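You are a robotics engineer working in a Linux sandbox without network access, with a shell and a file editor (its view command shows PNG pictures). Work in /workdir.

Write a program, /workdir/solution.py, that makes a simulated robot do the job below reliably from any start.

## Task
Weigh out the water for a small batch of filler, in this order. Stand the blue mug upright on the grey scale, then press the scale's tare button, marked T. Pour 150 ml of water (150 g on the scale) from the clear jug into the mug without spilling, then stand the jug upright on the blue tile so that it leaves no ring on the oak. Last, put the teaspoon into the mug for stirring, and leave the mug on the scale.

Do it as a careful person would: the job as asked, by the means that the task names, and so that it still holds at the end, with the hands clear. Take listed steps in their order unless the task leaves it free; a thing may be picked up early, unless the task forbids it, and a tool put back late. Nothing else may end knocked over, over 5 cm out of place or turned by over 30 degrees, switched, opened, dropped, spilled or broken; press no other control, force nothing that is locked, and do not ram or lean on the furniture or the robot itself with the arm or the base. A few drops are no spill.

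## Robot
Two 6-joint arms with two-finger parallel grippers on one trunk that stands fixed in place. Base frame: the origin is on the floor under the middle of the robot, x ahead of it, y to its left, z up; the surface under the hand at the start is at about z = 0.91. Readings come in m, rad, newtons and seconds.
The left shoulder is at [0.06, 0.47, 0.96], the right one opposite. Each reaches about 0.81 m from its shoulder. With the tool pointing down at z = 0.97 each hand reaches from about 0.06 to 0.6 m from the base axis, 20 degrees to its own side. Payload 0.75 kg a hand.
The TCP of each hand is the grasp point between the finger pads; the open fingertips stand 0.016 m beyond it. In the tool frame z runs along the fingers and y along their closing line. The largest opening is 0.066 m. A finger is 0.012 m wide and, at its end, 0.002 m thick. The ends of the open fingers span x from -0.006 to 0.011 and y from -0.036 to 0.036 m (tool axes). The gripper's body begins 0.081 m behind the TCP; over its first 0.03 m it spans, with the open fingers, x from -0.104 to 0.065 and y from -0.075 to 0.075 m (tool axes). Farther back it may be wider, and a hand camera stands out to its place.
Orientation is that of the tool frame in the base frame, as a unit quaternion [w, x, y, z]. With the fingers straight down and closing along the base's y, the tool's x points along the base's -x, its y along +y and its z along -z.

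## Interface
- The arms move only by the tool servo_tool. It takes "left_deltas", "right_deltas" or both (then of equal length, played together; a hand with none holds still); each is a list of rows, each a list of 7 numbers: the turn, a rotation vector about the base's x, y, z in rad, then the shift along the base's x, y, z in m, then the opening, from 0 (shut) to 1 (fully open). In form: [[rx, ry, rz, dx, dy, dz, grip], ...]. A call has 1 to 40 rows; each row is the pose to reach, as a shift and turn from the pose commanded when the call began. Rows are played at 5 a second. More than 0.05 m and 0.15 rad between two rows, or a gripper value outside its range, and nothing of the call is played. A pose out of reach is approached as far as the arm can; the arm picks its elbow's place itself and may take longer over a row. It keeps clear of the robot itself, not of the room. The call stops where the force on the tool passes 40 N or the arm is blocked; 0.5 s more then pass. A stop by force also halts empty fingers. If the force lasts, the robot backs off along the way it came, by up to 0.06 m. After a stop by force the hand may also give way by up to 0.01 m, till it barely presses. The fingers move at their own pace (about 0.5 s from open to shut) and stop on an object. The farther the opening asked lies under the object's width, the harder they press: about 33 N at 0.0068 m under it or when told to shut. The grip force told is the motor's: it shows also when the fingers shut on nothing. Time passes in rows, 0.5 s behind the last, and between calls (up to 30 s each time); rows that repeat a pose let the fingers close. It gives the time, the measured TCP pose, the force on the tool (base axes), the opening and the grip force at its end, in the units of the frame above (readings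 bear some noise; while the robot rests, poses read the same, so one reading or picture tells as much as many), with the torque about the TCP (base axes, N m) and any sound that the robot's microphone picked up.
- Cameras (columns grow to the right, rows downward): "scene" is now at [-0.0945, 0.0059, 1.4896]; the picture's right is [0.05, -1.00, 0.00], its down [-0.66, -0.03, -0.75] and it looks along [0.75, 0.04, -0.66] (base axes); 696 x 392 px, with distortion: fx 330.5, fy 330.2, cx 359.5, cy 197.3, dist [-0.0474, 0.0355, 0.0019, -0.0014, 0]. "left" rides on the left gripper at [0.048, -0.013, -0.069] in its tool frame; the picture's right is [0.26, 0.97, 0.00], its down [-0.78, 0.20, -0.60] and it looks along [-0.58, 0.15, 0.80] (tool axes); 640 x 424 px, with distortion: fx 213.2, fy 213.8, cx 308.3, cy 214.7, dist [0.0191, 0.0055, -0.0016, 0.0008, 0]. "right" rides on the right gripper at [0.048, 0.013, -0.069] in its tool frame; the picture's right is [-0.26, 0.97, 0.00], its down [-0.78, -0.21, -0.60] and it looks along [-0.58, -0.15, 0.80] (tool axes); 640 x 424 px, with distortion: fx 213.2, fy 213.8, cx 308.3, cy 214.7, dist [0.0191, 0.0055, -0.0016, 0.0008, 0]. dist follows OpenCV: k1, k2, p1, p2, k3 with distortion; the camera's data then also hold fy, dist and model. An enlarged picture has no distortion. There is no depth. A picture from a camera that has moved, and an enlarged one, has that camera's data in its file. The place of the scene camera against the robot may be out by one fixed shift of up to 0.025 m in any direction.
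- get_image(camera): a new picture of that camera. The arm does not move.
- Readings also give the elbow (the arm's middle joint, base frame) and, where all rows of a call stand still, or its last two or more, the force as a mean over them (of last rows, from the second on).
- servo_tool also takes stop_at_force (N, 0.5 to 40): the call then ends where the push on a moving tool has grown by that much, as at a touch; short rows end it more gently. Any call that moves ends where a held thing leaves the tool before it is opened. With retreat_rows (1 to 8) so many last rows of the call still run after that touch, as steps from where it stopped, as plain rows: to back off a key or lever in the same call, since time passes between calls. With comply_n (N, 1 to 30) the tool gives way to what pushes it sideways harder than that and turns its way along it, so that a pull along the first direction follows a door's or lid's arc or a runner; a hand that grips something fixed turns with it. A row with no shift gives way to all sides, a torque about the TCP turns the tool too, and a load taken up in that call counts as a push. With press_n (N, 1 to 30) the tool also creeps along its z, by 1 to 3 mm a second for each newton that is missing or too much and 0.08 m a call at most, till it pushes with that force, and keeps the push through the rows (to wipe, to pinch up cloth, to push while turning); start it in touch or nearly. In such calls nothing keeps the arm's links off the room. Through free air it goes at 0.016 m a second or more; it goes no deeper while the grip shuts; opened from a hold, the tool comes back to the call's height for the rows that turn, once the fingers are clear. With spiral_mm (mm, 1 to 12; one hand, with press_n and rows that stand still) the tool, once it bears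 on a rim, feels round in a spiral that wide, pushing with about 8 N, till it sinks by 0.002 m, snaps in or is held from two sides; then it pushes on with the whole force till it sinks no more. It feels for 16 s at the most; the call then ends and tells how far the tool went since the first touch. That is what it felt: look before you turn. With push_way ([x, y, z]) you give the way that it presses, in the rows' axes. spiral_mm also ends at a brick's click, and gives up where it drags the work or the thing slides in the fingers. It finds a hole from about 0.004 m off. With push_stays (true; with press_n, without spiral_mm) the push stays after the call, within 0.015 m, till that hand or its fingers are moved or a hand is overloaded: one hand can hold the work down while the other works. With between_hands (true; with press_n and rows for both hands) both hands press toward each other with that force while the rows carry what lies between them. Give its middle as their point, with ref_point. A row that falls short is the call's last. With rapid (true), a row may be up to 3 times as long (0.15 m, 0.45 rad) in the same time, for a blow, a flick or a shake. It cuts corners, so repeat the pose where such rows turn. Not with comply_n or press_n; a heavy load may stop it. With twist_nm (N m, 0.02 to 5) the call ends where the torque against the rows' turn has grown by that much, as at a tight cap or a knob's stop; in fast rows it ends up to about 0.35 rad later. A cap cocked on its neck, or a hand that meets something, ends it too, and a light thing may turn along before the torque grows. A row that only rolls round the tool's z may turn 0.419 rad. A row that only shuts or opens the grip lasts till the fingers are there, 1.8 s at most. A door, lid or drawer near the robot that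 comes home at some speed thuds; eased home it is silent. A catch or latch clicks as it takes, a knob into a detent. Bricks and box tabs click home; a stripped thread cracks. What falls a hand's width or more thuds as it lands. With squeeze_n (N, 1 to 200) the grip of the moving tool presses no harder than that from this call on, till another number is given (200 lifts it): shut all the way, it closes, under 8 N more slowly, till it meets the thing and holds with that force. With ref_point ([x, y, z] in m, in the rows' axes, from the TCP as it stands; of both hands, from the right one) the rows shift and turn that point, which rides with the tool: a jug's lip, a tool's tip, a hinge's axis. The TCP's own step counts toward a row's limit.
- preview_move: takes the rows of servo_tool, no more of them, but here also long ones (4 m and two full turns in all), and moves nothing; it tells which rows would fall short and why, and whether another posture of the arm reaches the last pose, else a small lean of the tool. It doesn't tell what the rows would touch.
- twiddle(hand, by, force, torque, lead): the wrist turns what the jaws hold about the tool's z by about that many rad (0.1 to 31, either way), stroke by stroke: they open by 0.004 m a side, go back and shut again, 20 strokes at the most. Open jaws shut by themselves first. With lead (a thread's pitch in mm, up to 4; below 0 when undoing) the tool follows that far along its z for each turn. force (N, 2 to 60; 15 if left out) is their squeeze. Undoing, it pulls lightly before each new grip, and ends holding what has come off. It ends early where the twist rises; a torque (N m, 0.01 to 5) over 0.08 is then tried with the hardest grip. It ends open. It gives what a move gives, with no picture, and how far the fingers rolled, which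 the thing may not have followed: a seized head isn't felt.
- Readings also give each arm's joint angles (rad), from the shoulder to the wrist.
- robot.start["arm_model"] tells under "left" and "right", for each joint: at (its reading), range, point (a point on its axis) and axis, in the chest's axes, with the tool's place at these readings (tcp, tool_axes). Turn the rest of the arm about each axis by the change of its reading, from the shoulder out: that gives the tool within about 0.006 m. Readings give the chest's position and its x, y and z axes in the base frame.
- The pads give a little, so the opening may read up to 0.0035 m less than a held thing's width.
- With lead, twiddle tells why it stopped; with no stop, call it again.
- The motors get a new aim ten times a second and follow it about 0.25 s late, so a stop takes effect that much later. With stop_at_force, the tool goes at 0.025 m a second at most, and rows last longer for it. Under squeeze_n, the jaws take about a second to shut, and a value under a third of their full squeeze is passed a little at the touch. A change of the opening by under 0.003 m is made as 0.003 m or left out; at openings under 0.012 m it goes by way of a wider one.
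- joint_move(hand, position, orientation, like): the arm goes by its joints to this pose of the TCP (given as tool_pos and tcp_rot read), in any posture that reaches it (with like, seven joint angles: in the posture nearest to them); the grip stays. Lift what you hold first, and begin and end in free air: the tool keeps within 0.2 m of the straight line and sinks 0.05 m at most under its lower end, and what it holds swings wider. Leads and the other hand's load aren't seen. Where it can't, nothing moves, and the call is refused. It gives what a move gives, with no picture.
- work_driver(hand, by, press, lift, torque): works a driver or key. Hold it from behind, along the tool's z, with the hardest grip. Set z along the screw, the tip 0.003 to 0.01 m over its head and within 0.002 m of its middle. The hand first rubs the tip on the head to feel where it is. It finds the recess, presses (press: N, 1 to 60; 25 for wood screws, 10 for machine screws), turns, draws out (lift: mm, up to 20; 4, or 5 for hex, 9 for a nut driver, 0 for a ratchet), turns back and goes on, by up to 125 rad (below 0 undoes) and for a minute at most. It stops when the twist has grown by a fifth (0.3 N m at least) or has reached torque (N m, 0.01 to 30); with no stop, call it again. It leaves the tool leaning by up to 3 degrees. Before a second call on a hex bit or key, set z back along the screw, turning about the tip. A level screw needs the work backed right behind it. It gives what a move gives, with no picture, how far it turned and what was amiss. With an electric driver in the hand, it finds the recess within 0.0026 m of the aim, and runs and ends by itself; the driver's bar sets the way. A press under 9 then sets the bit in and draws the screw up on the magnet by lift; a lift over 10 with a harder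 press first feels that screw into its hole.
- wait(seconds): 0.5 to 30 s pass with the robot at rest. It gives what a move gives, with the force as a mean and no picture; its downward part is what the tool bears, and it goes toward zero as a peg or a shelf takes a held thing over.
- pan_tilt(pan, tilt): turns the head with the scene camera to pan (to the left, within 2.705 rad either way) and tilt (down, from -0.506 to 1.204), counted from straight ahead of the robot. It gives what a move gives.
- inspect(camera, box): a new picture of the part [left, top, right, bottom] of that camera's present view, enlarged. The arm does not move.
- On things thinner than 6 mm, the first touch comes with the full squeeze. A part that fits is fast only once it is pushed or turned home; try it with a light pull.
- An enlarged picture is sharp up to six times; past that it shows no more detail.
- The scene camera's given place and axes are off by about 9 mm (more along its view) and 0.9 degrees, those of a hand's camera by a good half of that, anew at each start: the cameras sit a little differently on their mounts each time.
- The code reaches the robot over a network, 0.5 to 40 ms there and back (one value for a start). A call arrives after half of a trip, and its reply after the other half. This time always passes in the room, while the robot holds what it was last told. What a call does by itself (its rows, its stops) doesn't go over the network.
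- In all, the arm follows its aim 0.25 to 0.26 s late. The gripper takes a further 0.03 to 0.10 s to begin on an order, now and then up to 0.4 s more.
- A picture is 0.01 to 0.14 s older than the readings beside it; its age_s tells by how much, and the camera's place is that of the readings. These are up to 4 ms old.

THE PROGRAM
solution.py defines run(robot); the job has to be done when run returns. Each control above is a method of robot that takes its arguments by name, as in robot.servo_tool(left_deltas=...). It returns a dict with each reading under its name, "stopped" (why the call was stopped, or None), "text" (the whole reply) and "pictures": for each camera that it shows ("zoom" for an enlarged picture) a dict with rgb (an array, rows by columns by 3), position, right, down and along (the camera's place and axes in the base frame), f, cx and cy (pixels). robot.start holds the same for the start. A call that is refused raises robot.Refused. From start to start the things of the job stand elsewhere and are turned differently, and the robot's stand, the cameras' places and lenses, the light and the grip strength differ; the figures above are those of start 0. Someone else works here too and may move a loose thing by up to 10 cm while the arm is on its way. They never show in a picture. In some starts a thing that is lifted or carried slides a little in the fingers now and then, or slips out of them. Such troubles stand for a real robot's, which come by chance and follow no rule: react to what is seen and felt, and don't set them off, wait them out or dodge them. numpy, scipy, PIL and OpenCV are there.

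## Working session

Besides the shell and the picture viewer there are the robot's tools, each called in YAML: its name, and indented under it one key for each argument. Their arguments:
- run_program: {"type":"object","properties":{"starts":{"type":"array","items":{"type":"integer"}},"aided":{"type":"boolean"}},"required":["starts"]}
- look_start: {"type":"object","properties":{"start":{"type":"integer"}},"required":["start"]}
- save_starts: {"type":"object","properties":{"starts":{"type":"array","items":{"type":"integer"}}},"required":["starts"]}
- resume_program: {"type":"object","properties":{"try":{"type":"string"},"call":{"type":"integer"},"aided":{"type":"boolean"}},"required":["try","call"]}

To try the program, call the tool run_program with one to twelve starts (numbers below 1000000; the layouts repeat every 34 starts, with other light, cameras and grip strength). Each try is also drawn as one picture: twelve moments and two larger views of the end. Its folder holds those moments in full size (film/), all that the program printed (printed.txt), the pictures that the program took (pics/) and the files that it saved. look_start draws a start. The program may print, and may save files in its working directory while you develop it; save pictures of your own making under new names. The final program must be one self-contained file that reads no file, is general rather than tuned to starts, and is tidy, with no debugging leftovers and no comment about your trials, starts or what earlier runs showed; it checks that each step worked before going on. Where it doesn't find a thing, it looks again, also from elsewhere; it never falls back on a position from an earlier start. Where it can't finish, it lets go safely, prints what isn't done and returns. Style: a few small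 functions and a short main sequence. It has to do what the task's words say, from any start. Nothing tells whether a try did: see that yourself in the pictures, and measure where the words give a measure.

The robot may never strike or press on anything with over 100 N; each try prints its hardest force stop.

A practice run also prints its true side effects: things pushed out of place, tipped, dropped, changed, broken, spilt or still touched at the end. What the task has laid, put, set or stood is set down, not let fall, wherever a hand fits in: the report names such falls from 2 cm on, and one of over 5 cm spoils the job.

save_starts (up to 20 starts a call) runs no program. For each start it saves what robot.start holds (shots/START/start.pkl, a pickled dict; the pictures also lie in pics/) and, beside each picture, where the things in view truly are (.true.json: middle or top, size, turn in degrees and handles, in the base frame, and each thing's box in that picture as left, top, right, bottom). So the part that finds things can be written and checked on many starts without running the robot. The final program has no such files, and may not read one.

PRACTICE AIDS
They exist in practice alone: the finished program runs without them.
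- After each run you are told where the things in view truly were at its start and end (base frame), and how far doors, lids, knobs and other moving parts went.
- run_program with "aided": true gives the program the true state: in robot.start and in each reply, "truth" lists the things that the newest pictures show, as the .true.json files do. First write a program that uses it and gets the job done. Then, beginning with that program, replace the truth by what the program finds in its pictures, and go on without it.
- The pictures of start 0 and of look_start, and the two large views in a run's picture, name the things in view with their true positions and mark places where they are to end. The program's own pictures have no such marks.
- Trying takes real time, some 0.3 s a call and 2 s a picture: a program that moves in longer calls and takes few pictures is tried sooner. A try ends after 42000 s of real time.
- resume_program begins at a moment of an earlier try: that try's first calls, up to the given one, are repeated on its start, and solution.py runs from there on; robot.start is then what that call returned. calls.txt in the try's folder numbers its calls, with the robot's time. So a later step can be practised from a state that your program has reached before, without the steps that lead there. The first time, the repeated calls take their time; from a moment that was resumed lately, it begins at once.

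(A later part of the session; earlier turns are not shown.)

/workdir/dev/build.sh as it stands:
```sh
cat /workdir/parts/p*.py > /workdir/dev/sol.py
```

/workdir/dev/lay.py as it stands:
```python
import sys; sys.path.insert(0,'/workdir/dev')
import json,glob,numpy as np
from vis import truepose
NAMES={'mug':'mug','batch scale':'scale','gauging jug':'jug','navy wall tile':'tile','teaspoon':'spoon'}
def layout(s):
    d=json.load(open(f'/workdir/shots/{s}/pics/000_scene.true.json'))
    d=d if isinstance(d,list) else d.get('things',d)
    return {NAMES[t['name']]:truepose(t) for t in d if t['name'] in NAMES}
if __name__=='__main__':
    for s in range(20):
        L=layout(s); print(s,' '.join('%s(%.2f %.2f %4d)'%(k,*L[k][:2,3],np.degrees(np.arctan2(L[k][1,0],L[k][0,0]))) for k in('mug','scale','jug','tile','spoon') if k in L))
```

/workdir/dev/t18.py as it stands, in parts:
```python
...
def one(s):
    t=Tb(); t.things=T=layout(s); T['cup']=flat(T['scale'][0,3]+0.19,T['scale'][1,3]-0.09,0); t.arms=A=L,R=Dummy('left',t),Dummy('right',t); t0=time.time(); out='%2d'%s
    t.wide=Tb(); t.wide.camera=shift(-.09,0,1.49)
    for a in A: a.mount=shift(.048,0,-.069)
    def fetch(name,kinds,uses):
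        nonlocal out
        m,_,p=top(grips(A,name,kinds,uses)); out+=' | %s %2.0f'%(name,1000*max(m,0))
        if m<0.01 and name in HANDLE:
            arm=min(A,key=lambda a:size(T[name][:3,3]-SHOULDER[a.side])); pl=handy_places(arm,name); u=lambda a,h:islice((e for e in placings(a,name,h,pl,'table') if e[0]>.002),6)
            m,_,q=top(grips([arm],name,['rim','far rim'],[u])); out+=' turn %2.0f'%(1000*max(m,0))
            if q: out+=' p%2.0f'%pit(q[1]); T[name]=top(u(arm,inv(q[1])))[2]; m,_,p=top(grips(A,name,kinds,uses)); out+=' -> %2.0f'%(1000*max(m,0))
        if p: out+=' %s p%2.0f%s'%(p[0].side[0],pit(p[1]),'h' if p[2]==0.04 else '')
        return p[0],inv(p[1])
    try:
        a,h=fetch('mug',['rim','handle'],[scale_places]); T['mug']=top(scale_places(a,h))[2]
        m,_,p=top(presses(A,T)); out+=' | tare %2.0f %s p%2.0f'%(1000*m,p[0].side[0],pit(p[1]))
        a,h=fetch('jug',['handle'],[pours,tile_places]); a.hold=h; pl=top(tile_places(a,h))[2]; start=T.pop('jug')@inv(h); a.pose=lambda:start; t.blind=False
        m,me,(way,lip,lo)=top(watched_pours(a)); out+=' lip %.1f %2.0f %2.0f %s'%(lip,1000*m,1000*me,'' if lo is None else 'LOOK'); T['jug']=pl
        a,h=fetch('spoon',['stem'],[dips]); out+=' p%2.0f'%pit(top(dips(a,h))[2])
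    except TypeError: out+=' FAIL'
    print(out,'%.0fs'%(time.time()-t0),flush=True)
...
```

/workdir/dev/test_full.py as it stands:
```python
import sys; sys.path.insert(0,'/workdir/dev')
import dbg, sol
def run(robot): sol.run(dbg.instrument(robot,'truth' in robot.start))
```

```bash
cd /workdir; cat parts/p3.py
```

```text
# -------------------------------------------------------------------------------------- the map

BLUENESS = dict(mug=(1.6, 9), scale=(0.25, 1.0), jug=(0.52, 1.2), tile=(0.7, 1.8), cup=(0.1, 0.7))
WORKTOP = (0.2, -0.56), (0.92, 0.5)


def hull_of(name, pose, more=0.004):
    """Points that enclose a thing."""
    if name in RADIUS:
        points = np.vstack([arc(RADIUS[name] + more, z, 16) for z in (0, HEIGHT[name] + more)])
    else:
        points = grid(*[(-k - more, k + more) for k in HALF[name]], (0, HEIGHT[name]))
    return put(pose, points)


def lies_on(name, pose, points, inset=0.0):
    return (np.abs(put(inv(pose), points)[..., :2]) < np.array(HALF[name]) - inset).all(-1)


def without(things, *names):
    return {name: pose for name, pose in things.items() if name not in names}


def likeness(view, name):
    """For each pixel, from 0 to 1, how much it looks like the thing and not like oak."""
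    if name == 'spoon':
        light = view.colour[..., 0]
        fine = np.abs(light - cv2.GaussianBlur(light, (0, 0), view.focal[0] / 300))
        return np.clip(cv2.GaussianBlur(fine, (0, 0), view.focal[0] / 500) / 0.08, 0, 1)
    blue = view.colour[..., 1] - view.oak
    low, high = BLUENESS[name]
    return np.clip(np.minimum((blue - low) / 0.3 + 0.5, (high - blue) / 0.3 + 0.5), 0, 1)


def scan(view, name, spots):
    """The few likeliest poses of a thing among these spots of the table, with their scores."""
    image = (2 * likeness(view, name) - 1) * (view.mask == 0)
    inside, beside = patch_of(name)
    if len(spots):
        spots = spots[view.sample(image, view.project(spots + inside.mean(0) * [0, 0, 1]))[:, 0] > -0.2]
    if not len(spots):
        return []
    if name in RADIUS:
        yaws = heading((view.camera[:3, 3] - spots).T)[None]
    else:
        yaws = np.arange(0, TURN if name == 'spoon' else np.pi, 0.09)[:, None].repeat(len(spots), 1)
    weights = np.r_[np.full(len(inside), 0.5 / len(inside)), np.full(len(beside), -0.5 / len(beside))]
    turned = (np.vstack([inside, beside]) @ Rotation.from_rotvec(row[:, None] * [0, 0, -1]).as_matrix() for row in yaws)
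    votes = (view.sample(image, view.project(spots[:, None] + points)) * weights for points in turned)
    scores = np.array([(vote + (name == 'tile') * 1.5 * np.minimum(vote, 0)).sum(1) for vote in votes])
    found, floor = [], max(0.2, scores.max() - 0.2)
    while scores.max() > floor and len(found) < 3:
        row, k = np.unravel_index(scores.argmax(), scores.shape)
        found.append((scores.max(), shift(*spots[k]) @ rot('z', yaws[row, k]) @ shift(-0.048 * (name == 'spoon'))))
        scores[:, size(spots - spots[k]) < 0.06] = 0
    return found


def slide(view, name, pose):
    """Move a rough pose over the table to where its edges agree best with the picture."""
    steps = grid(np.arange(-18, 19), np.arange(-9, 10), *[[0]] * 4) * 0.0035
    poses = [pose @ rot('z', turn) for turn in ([0] if name in RADIUS else np.arange(-3, 4) * 0.045)]
    edges = np.vstack([edges_of(name, turned, view.camera, False) + steps[:, None] for turned in poses])
    row, k = divmod(view.agreement(*view.trace(edges), 2).argmax(), len(steps))
    return nudge(poses[row], steps[k])


def spin(views, name, pose, bonus=0.0):
    """Turn a pose on the spot until handle or display lies where the pictures show it; bonus favours staying."""
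    poses = [pose @ rot('z', turn) for turn in np.arange(0, TURN, np.pi if name == 'scale' else 0.05)]
    count = 2 * len(HANDLE[name]) if name in HANDLE else sum(map(len, SCALE_FACE))
    scores = sum(view.agreement(*view.trace(np.array([edges_of(name, turned, view.camera)[-count:] for turned in poses])),
                                1.2, 0.22) for view in views)
    scores[0] += bonus
    return poses[scores.argmax()]


def refine(view, name, pose, spread, reaches, handle=True):
    """Fit a thing's pose, free within spread, to the picture. Gives it with the share of matching edges."""
    def model(x, _):
        return view.camera, edges_of(name, nudge(pose, x), view.camera, handle)

    step, share, *_ = fit_edges([view], model, np.array(spread) + 1e-6, reaches)
    return nudge(pose, step), share


def locate(view, name, pose, lift=0.0):
    """From a rough pose of a thing on the table to the exact one, with the share of matching edges."""
    spread = [0.02, 0.02, lift, 0, 0, 0.2]
    pose, share = refine(view, name, slide(view, name, pose), spread, [10, 8, 6, 4, 3, 2] if lift else [4, 3, 2], False)
    if name in ('scale', *HANDLE):
        pose, share = refine(view, name, spin([view], name, pose), spread, [3, 2, 2])
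    return pose, share


def match(view, name, pose):
    """The share of a thing's edges that the picture shows at this pose; None if too few are in sight."""
    if view.shows(view.project(edges_of(name, pose, view.camera)[:, :3])).sum() < 30:
        return None
    return refine(view, name, pose, [0.001] * 3 + [0, 0, 0.02], [3, 2])[1]


def strayed(view, name, pose, share):
    """True if the picture shows a thing a little way off, and clearly better than with this share at this pose."""
    found, better = locate(view, name, pose)
    return better > max(share + 0.12, 0.4) and size((found - pose)[:2, 3]) > 0.009


# The display's digits 0 to 9 and its g, as bitmaps of 26 rows by 16 columns.
GLYPHS = np.unpackbits(np.frombuffer(bytes.fromhex(
    '07e00ff81ffc1e3c3c1e3c1e3c1e3c1e3c1e3c1e3c1e3c1e3c1e3c1e3c1e3c1e1e3c1ffc0ff807f0000000000000000000000000'
    '03e00fe01fe03fe039e001e001e001e001e001e001e001e001e001e001e001e003e03ffe3fff3ffe000000000000000000000000'
    '07f01ffc1ffc3e3e3c1e181e001e003e007c00fc01f803f007c00f801f003e003e007ffe7fff7ffe000000000000000000000000'
    '0ff01ff83ffc7c3e783e001e003e003c03f803f003f801fc003e001e781e781e7e3e3ffe1ffc0ff0000000000000000000000000'
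    '007c00fc01fc01fc03fc03fc073c0f3c0e3c1c3c3c3c383c787c7fff7fff7fff003c003c003c0038000000000000000000000000'
    '1ffc3ffe3ffe3e003c003c003c003ff83ffc3ffe3e3e001f001f000f001f7c1e3e3e3ffe1ffc07f0000000000000000000000000'
    '03f00ff81ffc1f3e3e1c3c003c003ce07ff87ffc7e3e7c1e7c1e3c1f3c1e3c1e1e3e1ffe0ffc07f0000000000000000000000000'
    '3ffe7ffe3ffe001e001e003c0078007800f000f001e001e003c003c007c007800780078007800700000000000000000000000000'
    '07f01ffc3ffc3e3e3c1e3c1e3c1e3e3e0ffc0ff81ffc3e3e3c1e7c1f7c1f7c1f3c1e3ffe1ffc0ff8000000000000000000000000'
    '07f01ff81ffc3e3e3c1e7c1e7c1e7c1e3c1f3e3f3fff1fff0fde001e001e1c1e3e3c3ffc1ff80fe0000000000000000000000000'
    '000000000000000000001fce3ffe3e7e7c3e781e781e781e781e781e781e781e7c3e3ffe3ffe0f9e001e001e3c3e3ffc1ff80ff0'
), np.uint8)).reshape(11, 26, 16).astype(np.float32)


def display_corners(scale, more=0.0):
    return put(scale, DISPLAY + grid((-0.026 - more, 0.026 + more), (-0.008 - more, 0.008 + more), [0]))


def read_display(view, scale):
    """The share of the display's ink that the best reading explains, and that reading in grams."""
    grey, readings = cv2.GaussianBlur(view.rgb.mean(2, dtype=np.float32) + 1, (0, 0), 0.5), []
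    glyphs = [cv2.GaussianBlur(glyph, (0, 0), 0.7, borderType=cv2.BORDER_CONSTANT) for glyph in GLYPHS]
    for count, cell in ((1, 0.000757), (2, 0.000757), (3, 0.000695)):
        spots = np.dstack(np.meshgrid(np.arange(104) - 51.5, 26.5 - np.arange(54), 0)) * cell + DISPLAY
        face = view.sample(grey, view.project(put(scale, spots)))
        ink = 1 - face / cv2.morphologyEx(face, cv2.MORPH_CLOSE, np.ones((9, 9)))
        ink /= np.percentile(ink[14:-14, 14:-14], 96) + 1e-3
        gains = np.array([2 * cv2.matchTemplate(ink, glyph, cv2.TM_CCORR) - np.sum(glyph ** 2) for glyph in glyphs])
        first = 25 - 8 * count
        digits = np.array([gains[:10, :, first + 16 * k:][..., :29] for k in range(count)])
        gain = digits.max(1).sum(0) + gains[10, :, first + 16 * count + 9:][:, :29]
        row, column = np.unravel_index(gain.argmax(), gain.shape)
        share = gain.max() / (np.sum(ink[row:row + 26, column:column + 76] ** 2) + 1)
        readings.append((share, int(''.join(map(str, digits[:, :, row, column].argmax(1))))))
    return max(readings)


class Table:
    """The places of the things, as the head camera sees them, and the state of the work."""

    def __init__(self, robot):
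        self.robot, self.things, self.views, self.arms = robot, {}, {}, []
        self.correction, self.wide, self.reply = np.eye(4), None, robot.start
        self.wet, self.grams, self.blind_spots = False, 0, []

    def blind(self, camera):
        """How often the display could not be read from about there."""
        return sum(size(spot - camera[:3, 3]) < 0.09 for spot in self.blind_spots)

    def face(self):
        self.robot.pan_tilt(pan=0.0, tilt=0.75)
        self.wide = View(self.robot.get_image(camera='scene')['pictures']['scene'])
        self.wide.camera = self.correction @ self.wide.camera
        self.wide.find_oak()

    def zoom(self, points, name=None, finest=950):
        """An enlarged picture of these points, in which all that may cover the named thing is masked."""
        view = View(self.robot.inspect(camera='scene', box=self.wide.box_round(points))['pictures']['zoom'], finest)
        view.camera, view.oak = self.correction @ view.camera, self.wide.oak
        for other, pose in without(self.things, name).items():
            if name and other in RADIUS and size(pose[:2, 3]) < size(points.mean(0)[:2]) + 0.1:
                view.hide(hull_of(other, pose))
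        if name == 'spoon':
            self.hide_scale_marks(view)
        for arm in self.arms:
            view.hide_balls(arm.balls())
            if name and arm.load not in (None, name):
                view.hide(hull_of(arm.load, arm.pose() @ arm.hold))
        return view

    def hide_scale_marks(self, view):
        """Mask the scale's rim and controls, which are as thin and shiny as the spoon."""
        marks = edges_of('scale', self.things['scale'], view.camera)[:, :3]
        view.hide_balls(np.c_[marks, np.full(len(marks), 0.005)])
        view.hide(display_corners(self.things['scale']))

    def search(self, name, eye):
        """Look for a thing all over the table, with the head or a hand as the eye; True if it was found."""
        overview = eye.zoom(grid(*zip(*WORKTOP), [TABLE, TABLE + 0.1]), name)
        spots = grid(*[np.arange(*span, 0.005 if name == 'spoon' else 0.008) for span in zip(*WORKTOP)], [TABLE])
        spots = spots[overview.shows(overview.project(spots + [0, 0, HEIGHT[name] / 2]))]
        rivals = {other: pose for other, pose in without(self.things, name).items()
                  if BASE.get(name) != other and BASE.get(other) != name}
        for other, pose in rivals.items():
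            overview.hide(hull_of(other, pose))
        if BASE.get(name) in self.things:
            spots[lies_on(BASE[name], self.things[BASE[name]], spots), 2] += HEIGHT[BASE[name]]
        found = []
        for score, rough in scan(overview, name, spots):
            view = eye.zoom(hull_of(name, rough, 0.05 if name in HANDLE else 0.02), name)
            pose, share = locate(view, name, rough, 0 if self.views else 0.03)
            if share > (0.6 if name == 'cup' else 0.36) and clearance(np.r_[pose[:3, 3], 0.01][None], rivals) > 0:
                found.append((score + share, pose, view))
        if found:
            _, self.things[name], view = max(found, key=lambda entry: entry[0])
            if eye is self:
                self.views.setdefault(name, view)
        return bool(found)

    def update(self, name):
        """Find a thing again near where it was; True if it is there."""
        pose = self.things[name]
        view = self.zoom(hull_of(name, pose, 0.05 if name in HANDLE else 0.02), name)
        if match(view, name, pose) is None:
            return True
        pose, share = refine(view, name, pose, [0.004, 0.004, 0, 0, 0, 0.04], [5, 3, 2, 2])
        elsewhere = locate(view, name, pose)
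        if elsewhere[1] > share + 0.1:
            pose, share = elsewhere
        if share > 0.36:
            self.things[name] = pose
        return share > 0.36

    def level(self):
        """Correct the head camera's height and tilt so that the things have their known sizes."""
        names = [name for name in self.views if name not in ('cup', 'spoon')]
        views, pivot = [self.views[name] for name in names], shift(0.55, 0, TABLE)
        lift = np.mean([self.things[name][2, 3] for name in names]) - TABLE

        def change(x):
            return nudge(pivot, np.r_[0, 0, x[0] - lift, x[1:3], 0]) @ inv(pivot)

        def placed(x, i):
            return shift(*x[3 + 3 * i:5 + 3 * i], -lift) @ self.things[names[i]] @ rot('z', x[5 + 3 * i])

        def model(x, i):
            camera = change(x) @ views[i].camera
            return camera, edges_of(names[i], placed(x, i), camera)

        x = fit_edges(views, model, [0.02, 0.015, 0.015] + [0.03, 0.03, 0.1] * len(names), [4, 3, 2, 2])[0]
        self.things.update({name: placed(x, i) for i, name in enumerate(names)})
        self.correction = change(x) @ self.correction
        for view in views + [self.wide]:
            view.camera = change(x) @ view.camera
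```

```bash
cd /workdir; sed -i 's/t.blind=False/t.blind=lambda c:0/' dev/t18.py; sh dev/build.sh; timeout 500 python dev/t18.py | sort -n; cat dev/dbg.py
```

```text
 0 | mug 35 r p43h | tare 12 l p45 | jug 27 l p43h lip 1.6 34 38 LOOK | spoon  5 r p80 p 4 3s
 1 | mug  0 turn 15 p43 -> 34 r p34h | tare 27 r p67 | jug 13 l p26h lip 1.6 13 66  | spoon 21 r p90 p14 1s
 2 | mug  0 turn 35 p69 -> 31 r p34h | tare 35 l p74 | jug 34 l p43h lip -1.6 34 79  | spoon 24 l p80 p17 5s
 3 | mug 30 r p43h | tare 35 r p60 | jug  4 turn 35 p83 -> 28 l p43h lip 1.6 28 80  | spoon 26 l p69 p14 4s
 4 | mug  0 turn 32 p60 -> 35 r p43h | tare 14 r p37 | jug 21 l p34h lip 1.6 30 80  | spoon 18 l p80 p 3 3s
 5 | mug 35 r p43h | tare 35 r p60 | jug  0 turn 22 p69 -> 31 l p43h lip 1.6 31 80  | spoon 20 r p80 p10 3s
 6 | mug  7 turn 35 p83 -> 35 r p43h | tare 34 l p74 | jug  0 turn 35 p83 -> 34 l p43h lip 1.6 34 80  | spoon 24 l p80 p17 8s
 7 | mug 23 r p52 | tare 35 r p60 | jug 34 l p43h lip -1.6 34 80  | spoon 26 r p69 p21 3s
 8 | mug  0 turn 35 p69 -> 33 r p34h | tare 23 r p60 | jug  0 turn 35 p69 -> 32 l p34h lip 1.6 32 80  | spoon 12 r p69 p 7 4s
 9 | mug  0 turn 24 p60 -> 35 r p34h | tare 35 l p74 | jug 34 l p43h lip 1.9 34 76  | spoon 14 l p80 p 4 3s
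10 | mug 35 r p43h | tare 35 r p67 | jug 34 l p43h lip 1.6 34 80  | spoon 14 l p80 p 4 2s
11 | mug 35 r p43h | tare 35 l p45 | jug 21 l p43h lip 1.6 34 34 LOOK | spoon 26 r p69 p14 3s
12 | mug 35 r p43h | tare 35 l p52 | jug 33 l p34h lip 1.6  4 25 LOOK | spoon 11 r p80 p17 2s
13 | mug 12 r p60 | tare 35 r p60 | jug  0 turn 25 p69 -> 30 l p34h lip 1.6 30 72  | spoon 24 r p80 p17 5s
14 | mug 35 r p43h | tare 35 r p52 | jug 34 l p43h lip 1.6 34 80  | spoon 16 l p57 p19 3s
15 | mug 35 r p69 | tare 32 r p67 | jug  0 turn 35 p83 -> 34 l p43h lip 1.6 34 80  | spoon 24 r p80 p17 9s
16 | mug 31 r p52 | tare 35 r p60 | jug 26 l p43h lip -1.6 26 80  | spoon 24 r p80 p17 3s
17 | mug  3 turn 29 p60 -> 28 r p43h | tare 35 r p67 | jug 12 l p34h lip -1.6 18 62  | spoon 24 r p80 p17 3s
18 | mug 29 r p34h | tare 12 r p37 | jug 34 l p43h lip 1.6 34 75  | spoon 13 l p80 p 4 2s
19 | mug 22 r p69 | tare 35 r p74 | jug  0 turn 35 p69 -> 35 l p26h lip 1.6 35 75  | spoon 24 r p80 p17 5s
import sys; sys.path.insert(0,'/workdir/dev')
import sol, numpy as np, cv2, pickle, time
T0=time.time()
from sol import *
np.set_printoptions(precision=1,suppress=True,linewidth=200)
N={'mug':'mug','scale':'batch scale','jug':'gauging jug','tile':'navy wall tile','spoon':'teaspoon'}
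def tpose(t):
    c=np.array(t['centre']); yaw=np.radians(t['yaw']); off={'mug':0.019,'gauging jug':0.023}.get(t['name'],0)
    return flat(c[0]-off*np.cos(yaw),c[1]-off*np.sin(yaw),yaw,t['foot_top_z'][0])
def truths(robot): return {t['name']:t for t in robot.get_image(camera='scene').get('truth',[])}
def align(things,tr):
    ns=[n for n in('mug','scale','jug','tile') if N[n] in tr]
    A=np.array([things[n][:2,3] for n in ns]); B=np.array([tpose(tr[N[n]])[:2,3] for n in ns])
    a,b=A-A.mean(0),B-B.mean(0); th=np.arctan2((a[:,0]*b[:,1]-a[:,1]*b[:,0]).sum(),(a*b).sum())
    return shift(*B.mean(0))@rot('z',th)@shift(*-A.mean(0))
MID=dict(mug=[.019,0,.0475],jug=[.023,0,.06],spoon=[0,0,.007],scale=[0,0,.009],tile=[0,0,.004])
def compare(robot,A,name,P,tag=''):
    t=truths(robot).get(N[name])
    if t: P=A@P; print('   #',tag,name,'belief-truth',1000*(put(P,MID[name])-t['centre']),'yaw %.0f/%.0f tilt %.1f/%.0f'%(np.degrees(heading(P[:,0])),t['yaw'],np.degrees(np.arccos(min(1,P[2,2]))),t['tilt']))

class Spy:
    """logs all calls into log.txt"""
    def __init__(s,robot,n=0):
        s.r,s.start,s.Refused,s.n,s.f=robot,robot.start,robot.Refused,n,open('log.txt','w',buffering=1)
    def note(s,*a): print('  ',*a,file=s.f)
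    table=None
    def __getattr__(s,m):
        def call(**k):
            r=getattr(s.r,m)(**k); s.n+=1; line='%d %s'%(s.n,m)
            if 'time' in r: s.t=r['time']; line+=' t%.1f'%r['time']
            if 'camera' in k: line+=' '+k['camera']
            for side in('left','right'):
                if side+'_deltas' in k:
                    line+=' %s n%d p%s F%s w%.1f'%(side[0],len(k[side+'_deltas']),1000*np.array(r[side+'_tool_pos']),np.array(r[side+'_force']),1000*r[side+'_grip_width'])
            if m=='servo_tool' and 'truth' in r and getattr(s,'table',None):
                for a in s.table.arms:
                    t={t['name']:t for t in r['truth']}.get(N.get(a.load))
                    if t and a.side+'_deltas' in k:
                        P=shift(*r[a.side+'_tool_pos']); P[:3,:3]=Rotation.from_quat(np.roll(r[a.side+'_tcp_rot'],-1)).as_matrix()
                        line+=' H%s t%d f%d'%(np.round(1000*put(inv(P),t['centre'])).astype(int),t['tilt'],1000*t['foot_top_z'][0])
            if r.get('stopped'): line+=' STOP '+str(r['stopped'])+' '+str([(k,v) for k,v in r.items() if 'sound' in k or 'grip_force' in k])
            for l in r.get('text','').split('\n'):
                if 'sound' in l or 'heard' in l: line+=' | '+l
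            print(line,file=s.f); return r
        return call
def checkpoint(tag,table,extra=None):
    r=table.robot; objs=[table]+table.arms
    for o in objs: o.robot=None
    views,table.views=table.views,{k:None for k in table.views}; table.tried=None
    pickle.dump((table,extra,r.n),open('ck_%s.pkl'%tag,'wb')); table.views=views
    for o in objs: o.robot=r
    r.note('CHECKPOINT',tag,r.n)
def restore(path,robot):
    table,extra,n=pickle.load(open(path,'rb')); robot=Spy(robot,n)
    for o in [table]+table.arms: o.robot=robot
    return robot,table,extra
def overlay(view,items,fn,scale=1):
    im=cv2.resize(view.rgb,None,fx=scale,fy=scale)[...,::-1].copy()
    for (name,pose),c in zip(items,[(0,255,0),(0,0,255),(255,0,255),(0,255,255)]*3):
        e=edges_of(name,pose,view.camera); e=e[e[:,2]<5]
        for p in view.project(e[:,:3]): cv2.circle(im,(int((p[0]+.5)*scale),int((p[1]+.5)*scale)),1,c,-1)
    m=cv2.resize(view.mask,im.shape[1::-1],interpolation=0)>0; im[m]=im[m]*0.6+np.array([0,40,0])
    cv2.imwrite(fn,im)

def instrument(robot,aided=False):
    """wrap sol's functions with notes; returns the Spy"""
    spy=robot if isinstance(robot,Spy) else Spy(robot); S={}
    def wrap(obj,name,show=None,before=False):
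        f=getattr(obj,name)
        def g(*a,**k):
            if before: spy.note('>>',name,*[x for x in a if isinstance(x,str)])
            r=f(*a,**k)
            if show: spy.note('--',name,show(r,*a))
            return r
        g.__doc__=f.__doc__; setattr(obj,name,g)
    def xy(P): return '(%.0f %.0f %.0f y%.0f t%.0f)'%(*(1000*P[:3,3]),np.degrees(heading(P[:,0])),np.degrees(np.arccos(min(1,P[2,2]))))
    wrap(sol,'match',lambda r,v,n,p:'%s %s'%(n,r and round(r,2)))
    wrap(sol,'read_display',lambda r,*a:'%.2f %d'%r)
    wrap(sol,'register',lambda r,v,t,p,c:'%s n%d %s'%(list(t) if len(t)==1 else '',r[2],1000*gap(shift(*p),r[0]@shift(*p))))
    wrap(sol,'locate',lambda r,v,n,*a:'%s %s %.2f'%(n,xy(r[0]),r[1]))
    wrap(Table,'search',lambda r,t,n,e:'%s %s'%(n,r and xy(t.things[n])))
    wrap(Table,'update',lambda r,t,n:'%s %s %s'%(n,r,xy(t.things[n])))
    def tr(r,a):
        P=a.pose()@a.hold; o='%.0f '%(1000*r)+xy(P)
        if aided and 'A' in S:
            t=truths(spy).get(N[a.load]); P=S['A']@P
            if t: o+=' ERR %s yaw %.0f tilt %.0f'%(1000*(put(P,MID[a.load])-t['centre']),t['yaw'],t['tilt'])
        return o
    wrap(Arm,'track',tr); wrap(Arm,'descend',lambda r,a,p,*_:1000*gap(p,a.pose()))
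    for n in('take','set_down','release','put_back','recover','turn_handle','stream','weigh','watch'): wrap(sol,n,None,True)
    sp=sol.spin
    def spin(views,name,pose,*a):
        r=sp(views,name,pose,*a)
        if len(views)>1: pickle.dump((views,name,pose),open('spin_%d.pkl'%spy.n,'wb')); spy.note('-- spin',name,xy(pose),xy(r))
        return r
    sol.spin=spin
    wrap(sol,'time_to_target',lambda r,f:'%.2f'%r)
    at=sol.attempt
    def attempt(step,table):
        spy.note('== STEP',step.__doc__,'wall %.0f cpu %.0f'%(time.time()-T0,time.process_time()))
        if aided and 'A' not in S and len(table.things)>3: S['A']=align(table.things,truths(spy))
        spy.table=table; checkpoint(step.__name__,table); return at(step,table)
    sol.attempt=attempt
    return spy
def resume(robot,run,tag,aided=False):
    spy,table,_=restore('/workdir/runs/%s/ck_%s.pkl'%(run,tag),robot); instrument(spy,aided)
    steps=[survey,stand_mug,tare,pour,stand_jug,add_spoon]; steps=steps[[s.__name__ for s in steps].index(tag):]
    return table,steps
def picture(path):
    import json
    d=json.load(open(path.replace('.png','.json'))); d=d.get('camera',d) if isinstance(d.get('camera'),dict) else d
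    d['rgb']=cv2.imread(path)[...,::-1].copy()
    for k in('position','right','down','along','dist'):
        if k in d: d[k]=np.array(d[k])
    return d

def adopt(table,robot):
    for a in table.arms:
        table.reply=robot.start; a.sent=a.reading(); a.relax(); a.opening=a.width(); a.load=None
```

```bash
cd /workdir; cp dev/test_full.py solution.py
```

```text
(no output)
```

run_program:
  starts: [38,45,46,47,72,41,51,52,53,68]
  aided: true

```text
start 38: the program ran to its end; ended at 385 s after 393 calls; force stops 0; side effects: none; picture: runs/036_start38/film.png
truly, at the start (base frame, m): mug middle [0.605, -0.237, 0.957], turned 90.0 degrees; batch scale middle [0.647, -0.011, 0.919], turned -6.0 degrees; gauging jug middle [0.513, 0.315, 0.97], turned 152.0 degrees; navy wall tile middle [0.719, 0.349, 0.914], turned -38.0 degrees; teaspoon middle [0.448, 0.069, 0.917], turned -69.0 degrees
truly, at the end (base frame, m): mug middle [0.594, -0.018, 0.975], turned -140.0 degrees; batch scale middle [0.647, -0.011, 0.919], turned -6.0 degrees; batch scale tare button middle [0.692, -0.103, 0.929], slid to -0.0 (shut 0.0, open 0.002); gauging jug middle [0.694, 0.355, 0.978], turned 168.0 degrees; navy wall tile middle [0.719, 0.349, 0.914], turned -38.0 degrees; teaspoon middle [0.597, 0.013, 0.998], turned -52.0 degrees
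truly, parts that move: batch scale tare button slides from 0 (shut) to 2 (open) mm: -0 at the start, -0 to 2 on the way, -0 at the end
Done, with 146 g of water in the mug.

start 45: the program ran to its end; ended at 324 s after 301 calls; force stops 0; side effects: none; picture: runs/036_start45/film.png
truly, at the start (base frame, m): mug middle [0.475, -0.155, 0.957], turned -171.0 degrees; batch scale middle [0.568, 0.038, 0.919], turned 106.0 degrees; gauging jug middle [0.381, 0.263, 0.97], turned 55.0 degrees; navy wall tile middle [0.695, 0.281, 0.914], turned -87.0 degrees; teaspoon middle [0.345, -0.004, 0.917], turned 123.0 degrees
truly, at the end (base frame, m): mug middle [0.548, 0.026, 0.975], turned -134.0 degrees; batch scale middle [0.568, 0.038, 0.919], turned 106.0 degrees; batch scale tare button middle [0.636, 0.114, 0.929], slid to -0.0 (shut 0.0, open 0.002); gauging jug middle [0.673, 0.286, 0.978], turned 165.0 degrees; navy wall tile middle [0.695, 0.281, 0.914], turned -87.0 degrees; teaspoon middle [0.54, 0.029, 0.998], turned 33.0 degrees
truly, parts that move: batch scale tare button slides from 0 (shut) to 2 (open) mm: -0 at the start, -0 to 2 on the way, -0 at the end
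Done, with 146 g of water in the mug.

start 46: the program ran to its end; ended at 303 s after 311 calls; force stops 0; side effects: none; picture: runs/036_start46/film.png
truly, at the start (base frame, m): mug middle [0.544, -0.248, 0.957], turned -139.0 degrees; batch scale middle [0.584, -0.027, 0.919], turned 163.0 degrees; gauging jug middle [0.403, 0.348, 0.97], turned 134.0 degrees; navy wall tile middle [0.756, 0.264, 0.914], turned 1.0 degrees; teaspoon middle [0.411, -0.065, 0.917], turned 118.0 degrees
truly, at the end (base frame, m): mug middle [0.559, -0.042, 0.975], turned -141.0 degrees; batch scale middle [0.584, -0.027, 0.919], turned 163.0 degrees; batch scale tare button middle [0.557, 0.071, 0.929], slid to -0.0 (shut 0.0, open 0.002); gauging jug middle [0.735, 0.278, 0.978], turned 139.0 degrees; navy wall tile middle [0.756, 0.264, 0.914], turned 1.0 degrees; teaspoon middle [0.563, -0.053, 0.999], turned 51.0 degrees
truly, parts that move: batch scale tare button slides from 0 (shut) to 2 (open) mm: -0 at the start, -0 to 2 on the way, -0 at the end
Done, with 146 g of water in the mug.

start 47: the program ran to its end; ended at 349 s after 352 calls; force stops 0; side effects: none; picture: runs/036_start47/film.png
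truly, at the start (base frame, m): mug middle [0.615, -0.343, 0.957], turned 26.0 degrees; batch scale middle [0.544, -0.098, 0.919], turned 6.0 degrees; batch scale tare button middle [0.607, -0.178, 0.929], slid to -0.0 (shut 0.0, open 0.002); gauging jug middle [0.513, 0.166, 0.97], turned -31.0 degrees; navy wall tile middle [0.681, 0.158, 0.914], turned -180.0 degrees; teaspoon middle [0.389, -0.174, 0.917], turned 112.0 degrees
truly, at the end (base frame, m): mug middle [0.555, -0.072, 0.975], turned 22.0 degrees; batch scale middle [0.544, -0.098, 0.919], turned 6.0 degrees; batch scale tare button middle [0.607, -0.178, 0.929], slid to -0.0 (shut 0.0, open 0.002); gauging jug middle [0.666, 0.166, 0.978], turned 166.0 degrees; navy wall tile middle [0.681, 0.158, 0.914], turned -180.0 degrees; teaspoon middle [0.56, -0.07, 0.999], turned -157.0 degrees
truly, parts that move: batch scale tare button slides from 0 (shut) to 2 (open) mm: -0 at the start, -0 to 2 on the way, -0 at the end
Done, with 149 g of water in the mug.

start 72: the program ran to its end; ended at 533 s after 526 calls; force stops 0; side effects: none; picture: runs/036_start72/film.png
truly, at the start (base frame, m): mug middle [0.605, -0.237, 0.957], turned 90.0 degrees; batch scale middle [0.647, -0.011, 0.919], turned -6.0 degrees; gauging jug middle [0.513, 0.315, 0.97], turned 152.0 degrees; navy wall tile middle [0.719, 0.349, 0.914], turned -38.0 degrees; teaspoon middle [0.448, 0.069, 0.917], turned -69.0 degrees
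truly, at the end (base frame, m): mug middle [0.595, -0.011, 0.975], turned -140.0 degrees; batch scale middle [0.647, -0.011, 0.919], turned -6.0 degrees; batch scale tare button middle [0.692, -0.103, 0.929], slid to -0.0 (shut 0.0, open 0.002); gauging jug middle [0.703, 0.354, 0.978], turned 170.0 degrees; navy wall tile middle [0.719, 0.349, 0.914], turned -38.0 degrees; teaspoon middle [0.637, -0.005, 1.003], turned 160.0 degrees
truly, parts that move: batch scale tare button slides from 0 (shut) to 2 (open) mm: -0 at the start, -0 to 2 on the way, -0 at the end
Trying to stand the mug on the scale: the mug is no longer where it was.
Done, with 149 g of water in the mug.

start 41: the program ran to its end; ended at 300 s after 306 calls; force stops 0; side effects: none; picture: runs/036_start41/film.png
truly, at the start (base frame, m): mug middle [0.484, -0.277, 0.957], turned -44.0 degrees; batch scale middle [0.537, -0.001, 0.919], turned -89.0 degrees; batch scale tare button middle [0.452, -0.058, 0.929], slid to -0.0 (shut 0.0, open 0.002); gauging jug middle [0.372, 0.188, 0.97], turned 155.0 degrees; navy wall tile middle [0.603, 0.272, 0.914], turned 38.0 degrees; teaspoon middle [0.335, 0.042, 0.917], turned 97.0 degrees
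truly, at the end (base frame, m): mug middle [0.55, -0.053, 0.975], turned -38.0 degrees; batch scale middle [0.537, -0.001, 0.919], turned -89.0 degrees; batch scale tare button middle [0.452, -0.058, 0.929], slid to -0.0 (shut 0.0, open 0.002); gauging jug middle [0.584, 0.277, 0.978], turned 159.0 degrees; navy wall tile middle [0.603, 0.272, 0.914], turned 38.0 degrees; teaspoon middle [0.551, -0.02, 1.001], turned -140.0 degrees
truly, parts that move: batch scale tare button slides from 0 (shut) to 2 (open) mm: -0 at the start, -0 to 2 on the way, -0 at the end
Done, with 155 g of water in the mug.

start 51: the program ran to its end; ended at 365 s after 366 calls; force stops 0; side effects: none; picture: runs/036_start51/film.png
truly, at the start (base frame, m): mug middle [0.672, -0.342, 0.957], turned 56.0 degrees; batch scale middle [0.615, -0.1, 0.919], turned -90.0 degrees; batch scale tare button middle [0.529, -0.155, 0.929], slid to -0.0 (shut 0.0, open 0.002); gauging jug middle [0.432, 0.082, 0.97], turned -165.0 degrees; navy wall tile middle [0.755, 0.182, 0.914], turned 162.0 degrees; teaspoon middle [0.445, -0.257, 0.917], turned -100.0 degrees
truly, at the end (base frame, m): mug middle [0.577, -0.071, 0.975], turned -120.0 degrees; batch scale middle [0.615, -0.1, 0.919], turned -90.0 degrees; batch scale tare button middle [0.529, -0.155, 0.929], slid to -0.0 (shut 0.0, open 0.002); gauging jug middle [0.716, 0.191, 0.978], turned 162.0 degrees; navy wall tile middle [0.755, 0.182, 0.914], turned 162.0 degrees; teaspoon middle [0.605, -0.046, 0.999], turned -160.0 degrees
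truly, parts that move: batch scale tare button slides from 0 (shut) to 2 (open) mm: -0 at the start, -0 to 2 on the way, -0 at the end
Done, with 148 g of water in the mug.

start 52: the program ran to its end; ended at 336 s after 346 calls; force stops 0; side effects: none; picture: runs/036_start52/film.png
truly, at the start (base frame, m): mug middle [0.593, -0.295, 0.957], turned 135.0 degrees; batch scale middle [0.64, 0.052, 0.919], turned -20.0 degrees; batch scale tare button middle [0.662, -0.048, 0.929], slid to -0.0 (shut 0.0, open 0.002); gauging jug middle [0.441, 0.298, 0.97], turned 83.0 degrees; navy wall tile middle [0.752, 0.325, 0.914], turned 23.0 degrees; teaspoon middle [0.416, 0.1, 0.917], turned 56.0 degrees
truly, at the end (base frame, m): mug middle [0.578, 0.032, 0.975], turned -153.0 degrees; batch scale middle [0.64, 0.052, 0.919], turned -20.0 degrees; batch scale tare button middle [0.662, -0.048, 0.929], slid to -0.0 (shut 0.0, open 0.002); gauging jug middle [0.728, 0.325, 0.978], turned 167.0 degrees; navy wall tile middle [0.752, 0.325, 0.914], turned 23.0 degrees; teaspoon middle [0.613, 0.032, 0.998], turned 158.0 degrees
truly, parts that move: batch scale tare button slides from 0 (shut) to 2 (open) mm: -0 at the start, -0 to 2 on the way, -0 at the end
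Trying to put the teaspoon into the mug: the spoon has slipped out of the left hand.
Done, with 150 g of water in the mug.

start 53: the program ran to its end; ended at 373 s after 377 calls; force stops 0; side effects: none; picture: runs/036_start53/film.png
truly, at the start (base frame, m): mug middle [0.448, -0.417, 0.957], turned 116.0 degrees; batch scale middle [0.537, -0.168, 0.919], turned -104.0 degrees; batch scale tare button middle [0.44, -0.201, 0.929], slid to -0.0 (shut 0.0, open 0.002); gauging jug middle [0.377, 0.064, 0.97], turned -9.0 degrees; navy wall tile middle [0.644, 0.009, 0.914], turned -8.0 degrees; teaspoon middle [0.332, -0.351, 0.917], turned 100.0 degrees
truly, at the end (base frame, m): mug middle [0.516, -0.102, 0.975], turned 106.0 degrees; batch scale middle [0.537, -0.168, 0.919], turned -104.0 degrees; batch scale tare button middle [0.44, -0.201, 0.929], slid to -0.0 (shut 0.0, open 0.002); gauging jug middle [0.625, 0.025, 0.978], turned 141.0 degrees; navy wall tile middle [0.644, 0.009, 0.914], turned -8.0 degrees; teaspoon middle [0.541, -0.107, 1.0], turned -154.0 degrees
truly, parts that move: batch scale tare button slides from 0 (shut) to 2 (open) mm: -0 at the start, -0 to 2 on the way, -0 at the end
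Trying to pour the water: the handle of the jug points elsewhere.
Done, with 147 g of water in the mug.

start 68: the program ran to its end; ended at 361 s after 313 calls; force stops 0; side effects: none; picture: runs/036_start68/film.png
truly, at the start (base frame, m): mug middle [0.447, -0.3, 0.957], turned 163.0 degrees; batch scale middle [0.541, -0.045, 0.919], turned 100.0 degrees; gauging jug middle [0.391, 0.188, 0.97], turned -172.0 degrees; navy wall tile middle [0.629, 0.229, 0.914], turned 17.0 degrees; teaspoon middle [0.321, -0.019, 0.917], turned 156.0 degrees
truly, at the end (base frame, m): mug middle [0.509, -0.047, 0.975], turned 176.0 degrees; batch scale middle [0.541, -0.045, 0.919], turned 100.0 degrees; batch scale tare button middle [0.616, 0.024, 0.929], slid to -0.0 (shut 0.0, open 0.002); gauging jug middle [0.611, 0.241, 0.978], turned 148.0 degrees; navy wall tile middle [0.629, 0.229, 0.914], turned 17.0 degrees; teaspoon middle [0.539, -0.03, 0.999], turned -130.0 degrees
truly, parts that move: batch scale tare button slides from 0 (shut) to 2 (open) mm: -0 at the start, -0 to 2 on the way, -0 at the end
Done, with 148 g of water in the mug.
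```

```bash
cd /workdir; cat dev/t45.py; for s in 38 45 46 47 72 41 51 52 53 68; do echo "== $s"; awk '/>> stream/{f=1} /STEP stand the jug/{f=0} f' runs/036_start$s/log.txt | grep -E 'servo_tool|read_display|time_to|wait' | sed -E 's/ p\[.*//' | tail -42 | tr '\n' ' ' | sed -E 's/ +-- / /g; s/servo_tool //g; s/read_display/R/g; s/time_to_target/L/g' | cut -c1-1100; echo; done
```

```text
import sys,re
for r in sys.argv[1:]:
    L=open(r+'/log.txt').read().split('== STEP pour')[1].split('== STEP')[0].split('\n'); o=''; tilt=''
    for l in L:
        m=re.search(r'\] t(\d+) f',l)
        if m: tilt=m[1]
        if 'trickle' in l: o+=' ['
        if ' wait ' in l: o+=' ]'
        m=re.search(r'read_display (\S+) (\d+)',l)
        if m and float(m[1])>.78 and m[2]!='0':
            o+=' '+m[2]+('@'+tilt if '@' not in o else '')
    print(r[5:],o)
== 38
 R 0.96 2 L 13.15 276 t274.9 l n1 R 0.95 14 L 8.77 278 t275.8 l n1 R 0.96 29 L 7.32 280 t276.7 l n1 R 0.95 40 L 7.06 282 t277.4 l n1 R 0.93 53 L 6.13 284 t278.2 l n1 R 0.94 65 L 5.29 286 t279.0 l n1 R 0.93 77 L 4.25 288 t279.7 l n1 R 0.95 92 L 3.26 290 t280.5 l n1 R 0.92 107 L 2.04 292 t281.3 l n1 R 0.91 121 L 1.19 294 t282.0 l n1 R 0.90 134 L 0.58 296 t283.6 l n2 297 wait t285.6 R 0.92 146 299 t286.7 l n3 300 t287.8 l n3 301 t289.0 l n3 302 t290.1 l n3 303 t291.2 l n3 304 t292.4 l n3 305 t293.3 l n2 

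== 45
 L 12.43 193 t204.6 l n1 R 0.93 17 L 11.71 195 t205.3 l n1 R 0.96 27 L 10.68 197 t206.1 l n1 R 0.96 40 L 8.17 199 t207.0 l n1 R 0.95 54 L 5.89 201 t207.8 l n1 R 0.94 65 L 5.24 203 t208.5 l n1 R 0.94 79 L 4.22 205 t209.3 l n1 R 0.91 93 L 3.04 207 t210.1 l n1 R 0.91 108 L 1.96 209 t210.8 l n1 R 0.89 121 L 1.29 211 t211.6 l n1 R 0.90 134 L 0.56 213 t213.1 l n2 214 wait t215.1 R 0.91 146 216 t216.3 l n3 217 t217.5 l n3 218 t218.8 l n3 219 t220.0 l n3 220 t221.1 l n3 221 t222.3 l n3 222 t223.2 l n2 223 t231.6 r n39 

== 46
 L 12.97 180 t176.0 l n1 R 0.96 15 L 10.75 182 t176.9 l n1 R 0.96 24 L 11.01 184 t177.9 l n1 R 0.95 41 L 8.24 186 t178.9 l n1 R 0.95 54 L 6.64 188 t179.7 l n1 R 0.95 65 L 5.53 190 t180.5 l n1 R 0.95 76 L 5.20 192 t181.3 l n1 R 0.95 91 L 3.65 194 t182.1 l n1 R 0.94 105 L 2.40 196 t183.0 l n1 R 0.95 120 L 1.38 198 t183.8 l n1 R 0.94 134 L 0.64 200 t185.5 l n2 201 wait t187.5 R 0.94 146 203 t188.8 l n3 204 t189.9 l n3 205 t191.0 l n3 206 t192.3 l n3 207 t193.4 l n3 208 t194.6 l n3 209 t195.5 l n2 210 t196.2 l n1 

== 47
 R 0.96 14 L 12.06 251 t255.2 l n1 R 0.97 19 L 11.49 253 t256.0 l n1 R 0.97 27 L 10.75 255 t256.7 l n1 R 0.96 40 L 9.37 257 t257.4 l n1 R 0.97 52 L 6.19 259 t258.3 l n1 R 0.97 69 L 4.17 261 t259.0 l n1 R 0.97 82 L 3.42 263 t259.8 l n1 R 0.97 93 L 2.93 265 t260.5 l n1 R 0.93 107 L 2.29 267 t261.2 l n1 R 0.95 121 L 1.38 269 t262.1 l n1 R 0.95 138 L 0.30 271 t263.5 l n3 272 wait t265.5 R 0.94 149 274 t266.6 l n3 275 t267.8 l n3 276 t268.9 l n3 277 t270.0 l n3 278 t271.1 l n3 279 t272.2 l n3 280 t273.1 l n2 

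== 72
 R 0.95 11 L 12.34 312 t334.9 l n1 R 0.97 20 L 11.26 314 t335.7 l n1 R 0.94 31 L 9.25 316 t336.5 l n1 R 0.95 45 L 7.23 318 t337.4 l n1 R 0.95 59 L 5.47 320 t338.2 l n1 R 0.94 73 L 4.33 322 t339.0 l n1 R 0.95 85 L 3.71 324 t339.8 l n1 R 0.95 99 L 2.80 326 t340.6 l n1 R 0.94 112 L 2.03 328 t341.4 l n1 R 0.94 125 L 1.19 330 t342.2 l n1 R 0.93 140 L 0.32 332 t343.5 l n2 333 wait t345.6 R 0.93 149 335 t346.8 l n3 336 t347.9 l n3 337 t349.1 l n3 338 t350.2 l n3 339 t351.4 l n3 340 t352.6 l n3 341 t353.5 l n2 

== 41
 R 0.94 33 L 7.68 198 t196.9 l n1 R 0.96 46 L 6.28 200 t197.7 l n1 R 0.95 59 L 5.01 202 t198.4 l n1 R 0.97 74 L 3.88 204 t199.2 l n1 R 0.96 86 L 3.27 206 t199.9 l n1 R 0.96 99 L 2.56 208 t200.7 l n1 R 0.95 105 L 2.79 210 t201.5 l n1 R 0.95 113 L 2.91 212 t202.2 l n1 R 0.96 124 L 2.19 214 t203.0 l n1 R 0.95 136 L 0.78 216 t203.7 l n1 R 0.95 149 L -0.20 218 t204.7 l n2 219 wait t206.7 R 0.95 155 221 t207.8 l n3 222 t209.0 l n3 223 t210.1 l n3 224 t211.2 l n3 225 t212.5 l n3 226 t213.8 l n3 227 t214.9 l n2 

== 51
 R 0.90 5 L 12.88 244 t249.6 l n1 R 0.94 19 L 8.12 246 t250.3 l n1 R 0.94 26 L 9.01 248 t251.1 l n1 R 0.94 38 L 8.03 250 t251.8 l n1 R 0.93 49 L 7.08 252 t252.6 l n1 R 0.94 65 L 4.81 254 t253.3 l n1 R 0.93 79 L 3.51 256 t254.2 l n1 R 0.93 94 L 2.63 258 t254.9 l n1 R 0.93 106 L 2.17 260 t255.6 l n1 R 0.94 119 L 1.51 262 t256.5 l n1 R 0.94 135 L 0.54 264 t258.0 l n2 265 wait t260.0 R 0.94 148 267 t261.1 l n3 268 t262.2 l n3 269 t263.4 l n3 270 t264.6 l n3 271 t265.7 l n3 272 t266.8 l n3 273 t267.7 l n2 

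== 52
 R 0.92 11 L 12.12 192 t186.6 l n1 R 0.94 19 L 11.48 194 t187.4 l n1 R 0.94 30 L 10.66 196 t188.3 l n1 R 0.93 43 L 7.71 198 t189.0 l n1 R 0.95 56 L 5.93 200 t189.8 l n1 R 0.95 69 L 4.65 202 t190.6 l n1 R 0.94 83 L 3.58 204 t191.3 l n1 R 0.95 97 L 2.73 206 t192.1 l n1 R 0.93 111 L 1.81 208 t192.9 l n1 R 0.93 125 L 1.06 210 t193.6 l n1 R 0.93 137 L 0.44 212 t195.0 l n2 213 wait t197.1 R 0.93 150 215 t198.4 l n3 216 t199.6 l n3 217 t200.7 l n3 218 t201.8 l n3 219 t203.0 l n3 220 t204.1 l n3 221 t205.1 l n2 

== 53
 L 12.97 250 t254.7 l n1 R 0.94 14 L 9.22 252 t255.5 l n1 R 0.92 27 L 7.73 254 t256.2 l n1 R 0.91 37 L 7.15 256 t257.0 l n1 R 0.92 52 L 5.74 258 t257.8 l n1 R 0.91 65 L 4.77 260 t258.5 l n1 R 0.92 77 L 3.91 262 t259.3 l n1 R 0.91 93 L 2.95 264 t260.0 l n1 R 0.91 107 L 1.96 266 t260.8 l n1 R 0.90 119 L 1.32 268 t261.5 l n1 R 0.92 133 L 0.68 270 t263.2 l n2 271 wait t265.2 R 0.92 147 273 t266.3 l n3 274 t267.5 l n3 275 t268.6 l n3 276 t269.7 l n3 277 t270.8 l n3 278 t271.9 l n3 279 t272.9 l n2 280 t273.6 l n1 

== 68
 L 12.88 201 t230.0 l n1 R 0.91 14 L 11.79 203 t230.8 l n1 R 0.95 28 L 8.24 205 t231.6 l n1 R 0.94 40 L 7.12 207 t232.4 l n1 R 0.92 54 L 5.53 209 t233.2 l n1 R 0.94 67 L 4.77 211 t234.0 l n1 R 0.94 82 L 3.64 213 t234.8 l n1 R 0.91 95 L 2.88 215 t235.6 l n1 R 0.91 110 L 1.96 217 t236.6 l n1 R 0.92 128 L 0.95 219 t237.4 l n1 R 0.92 138 L 0.33 221 t238.8 l n2 222 wait t240.8 R 0.90 148 224 t242.0 l n3 225 t243.1 l n3 226 t244.3 l n3 227 t245.6 l n3 228 t246.8 l n3 229 t247.9 l n3 230 t248.9 l n2 231 t254.4 r n25 
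```

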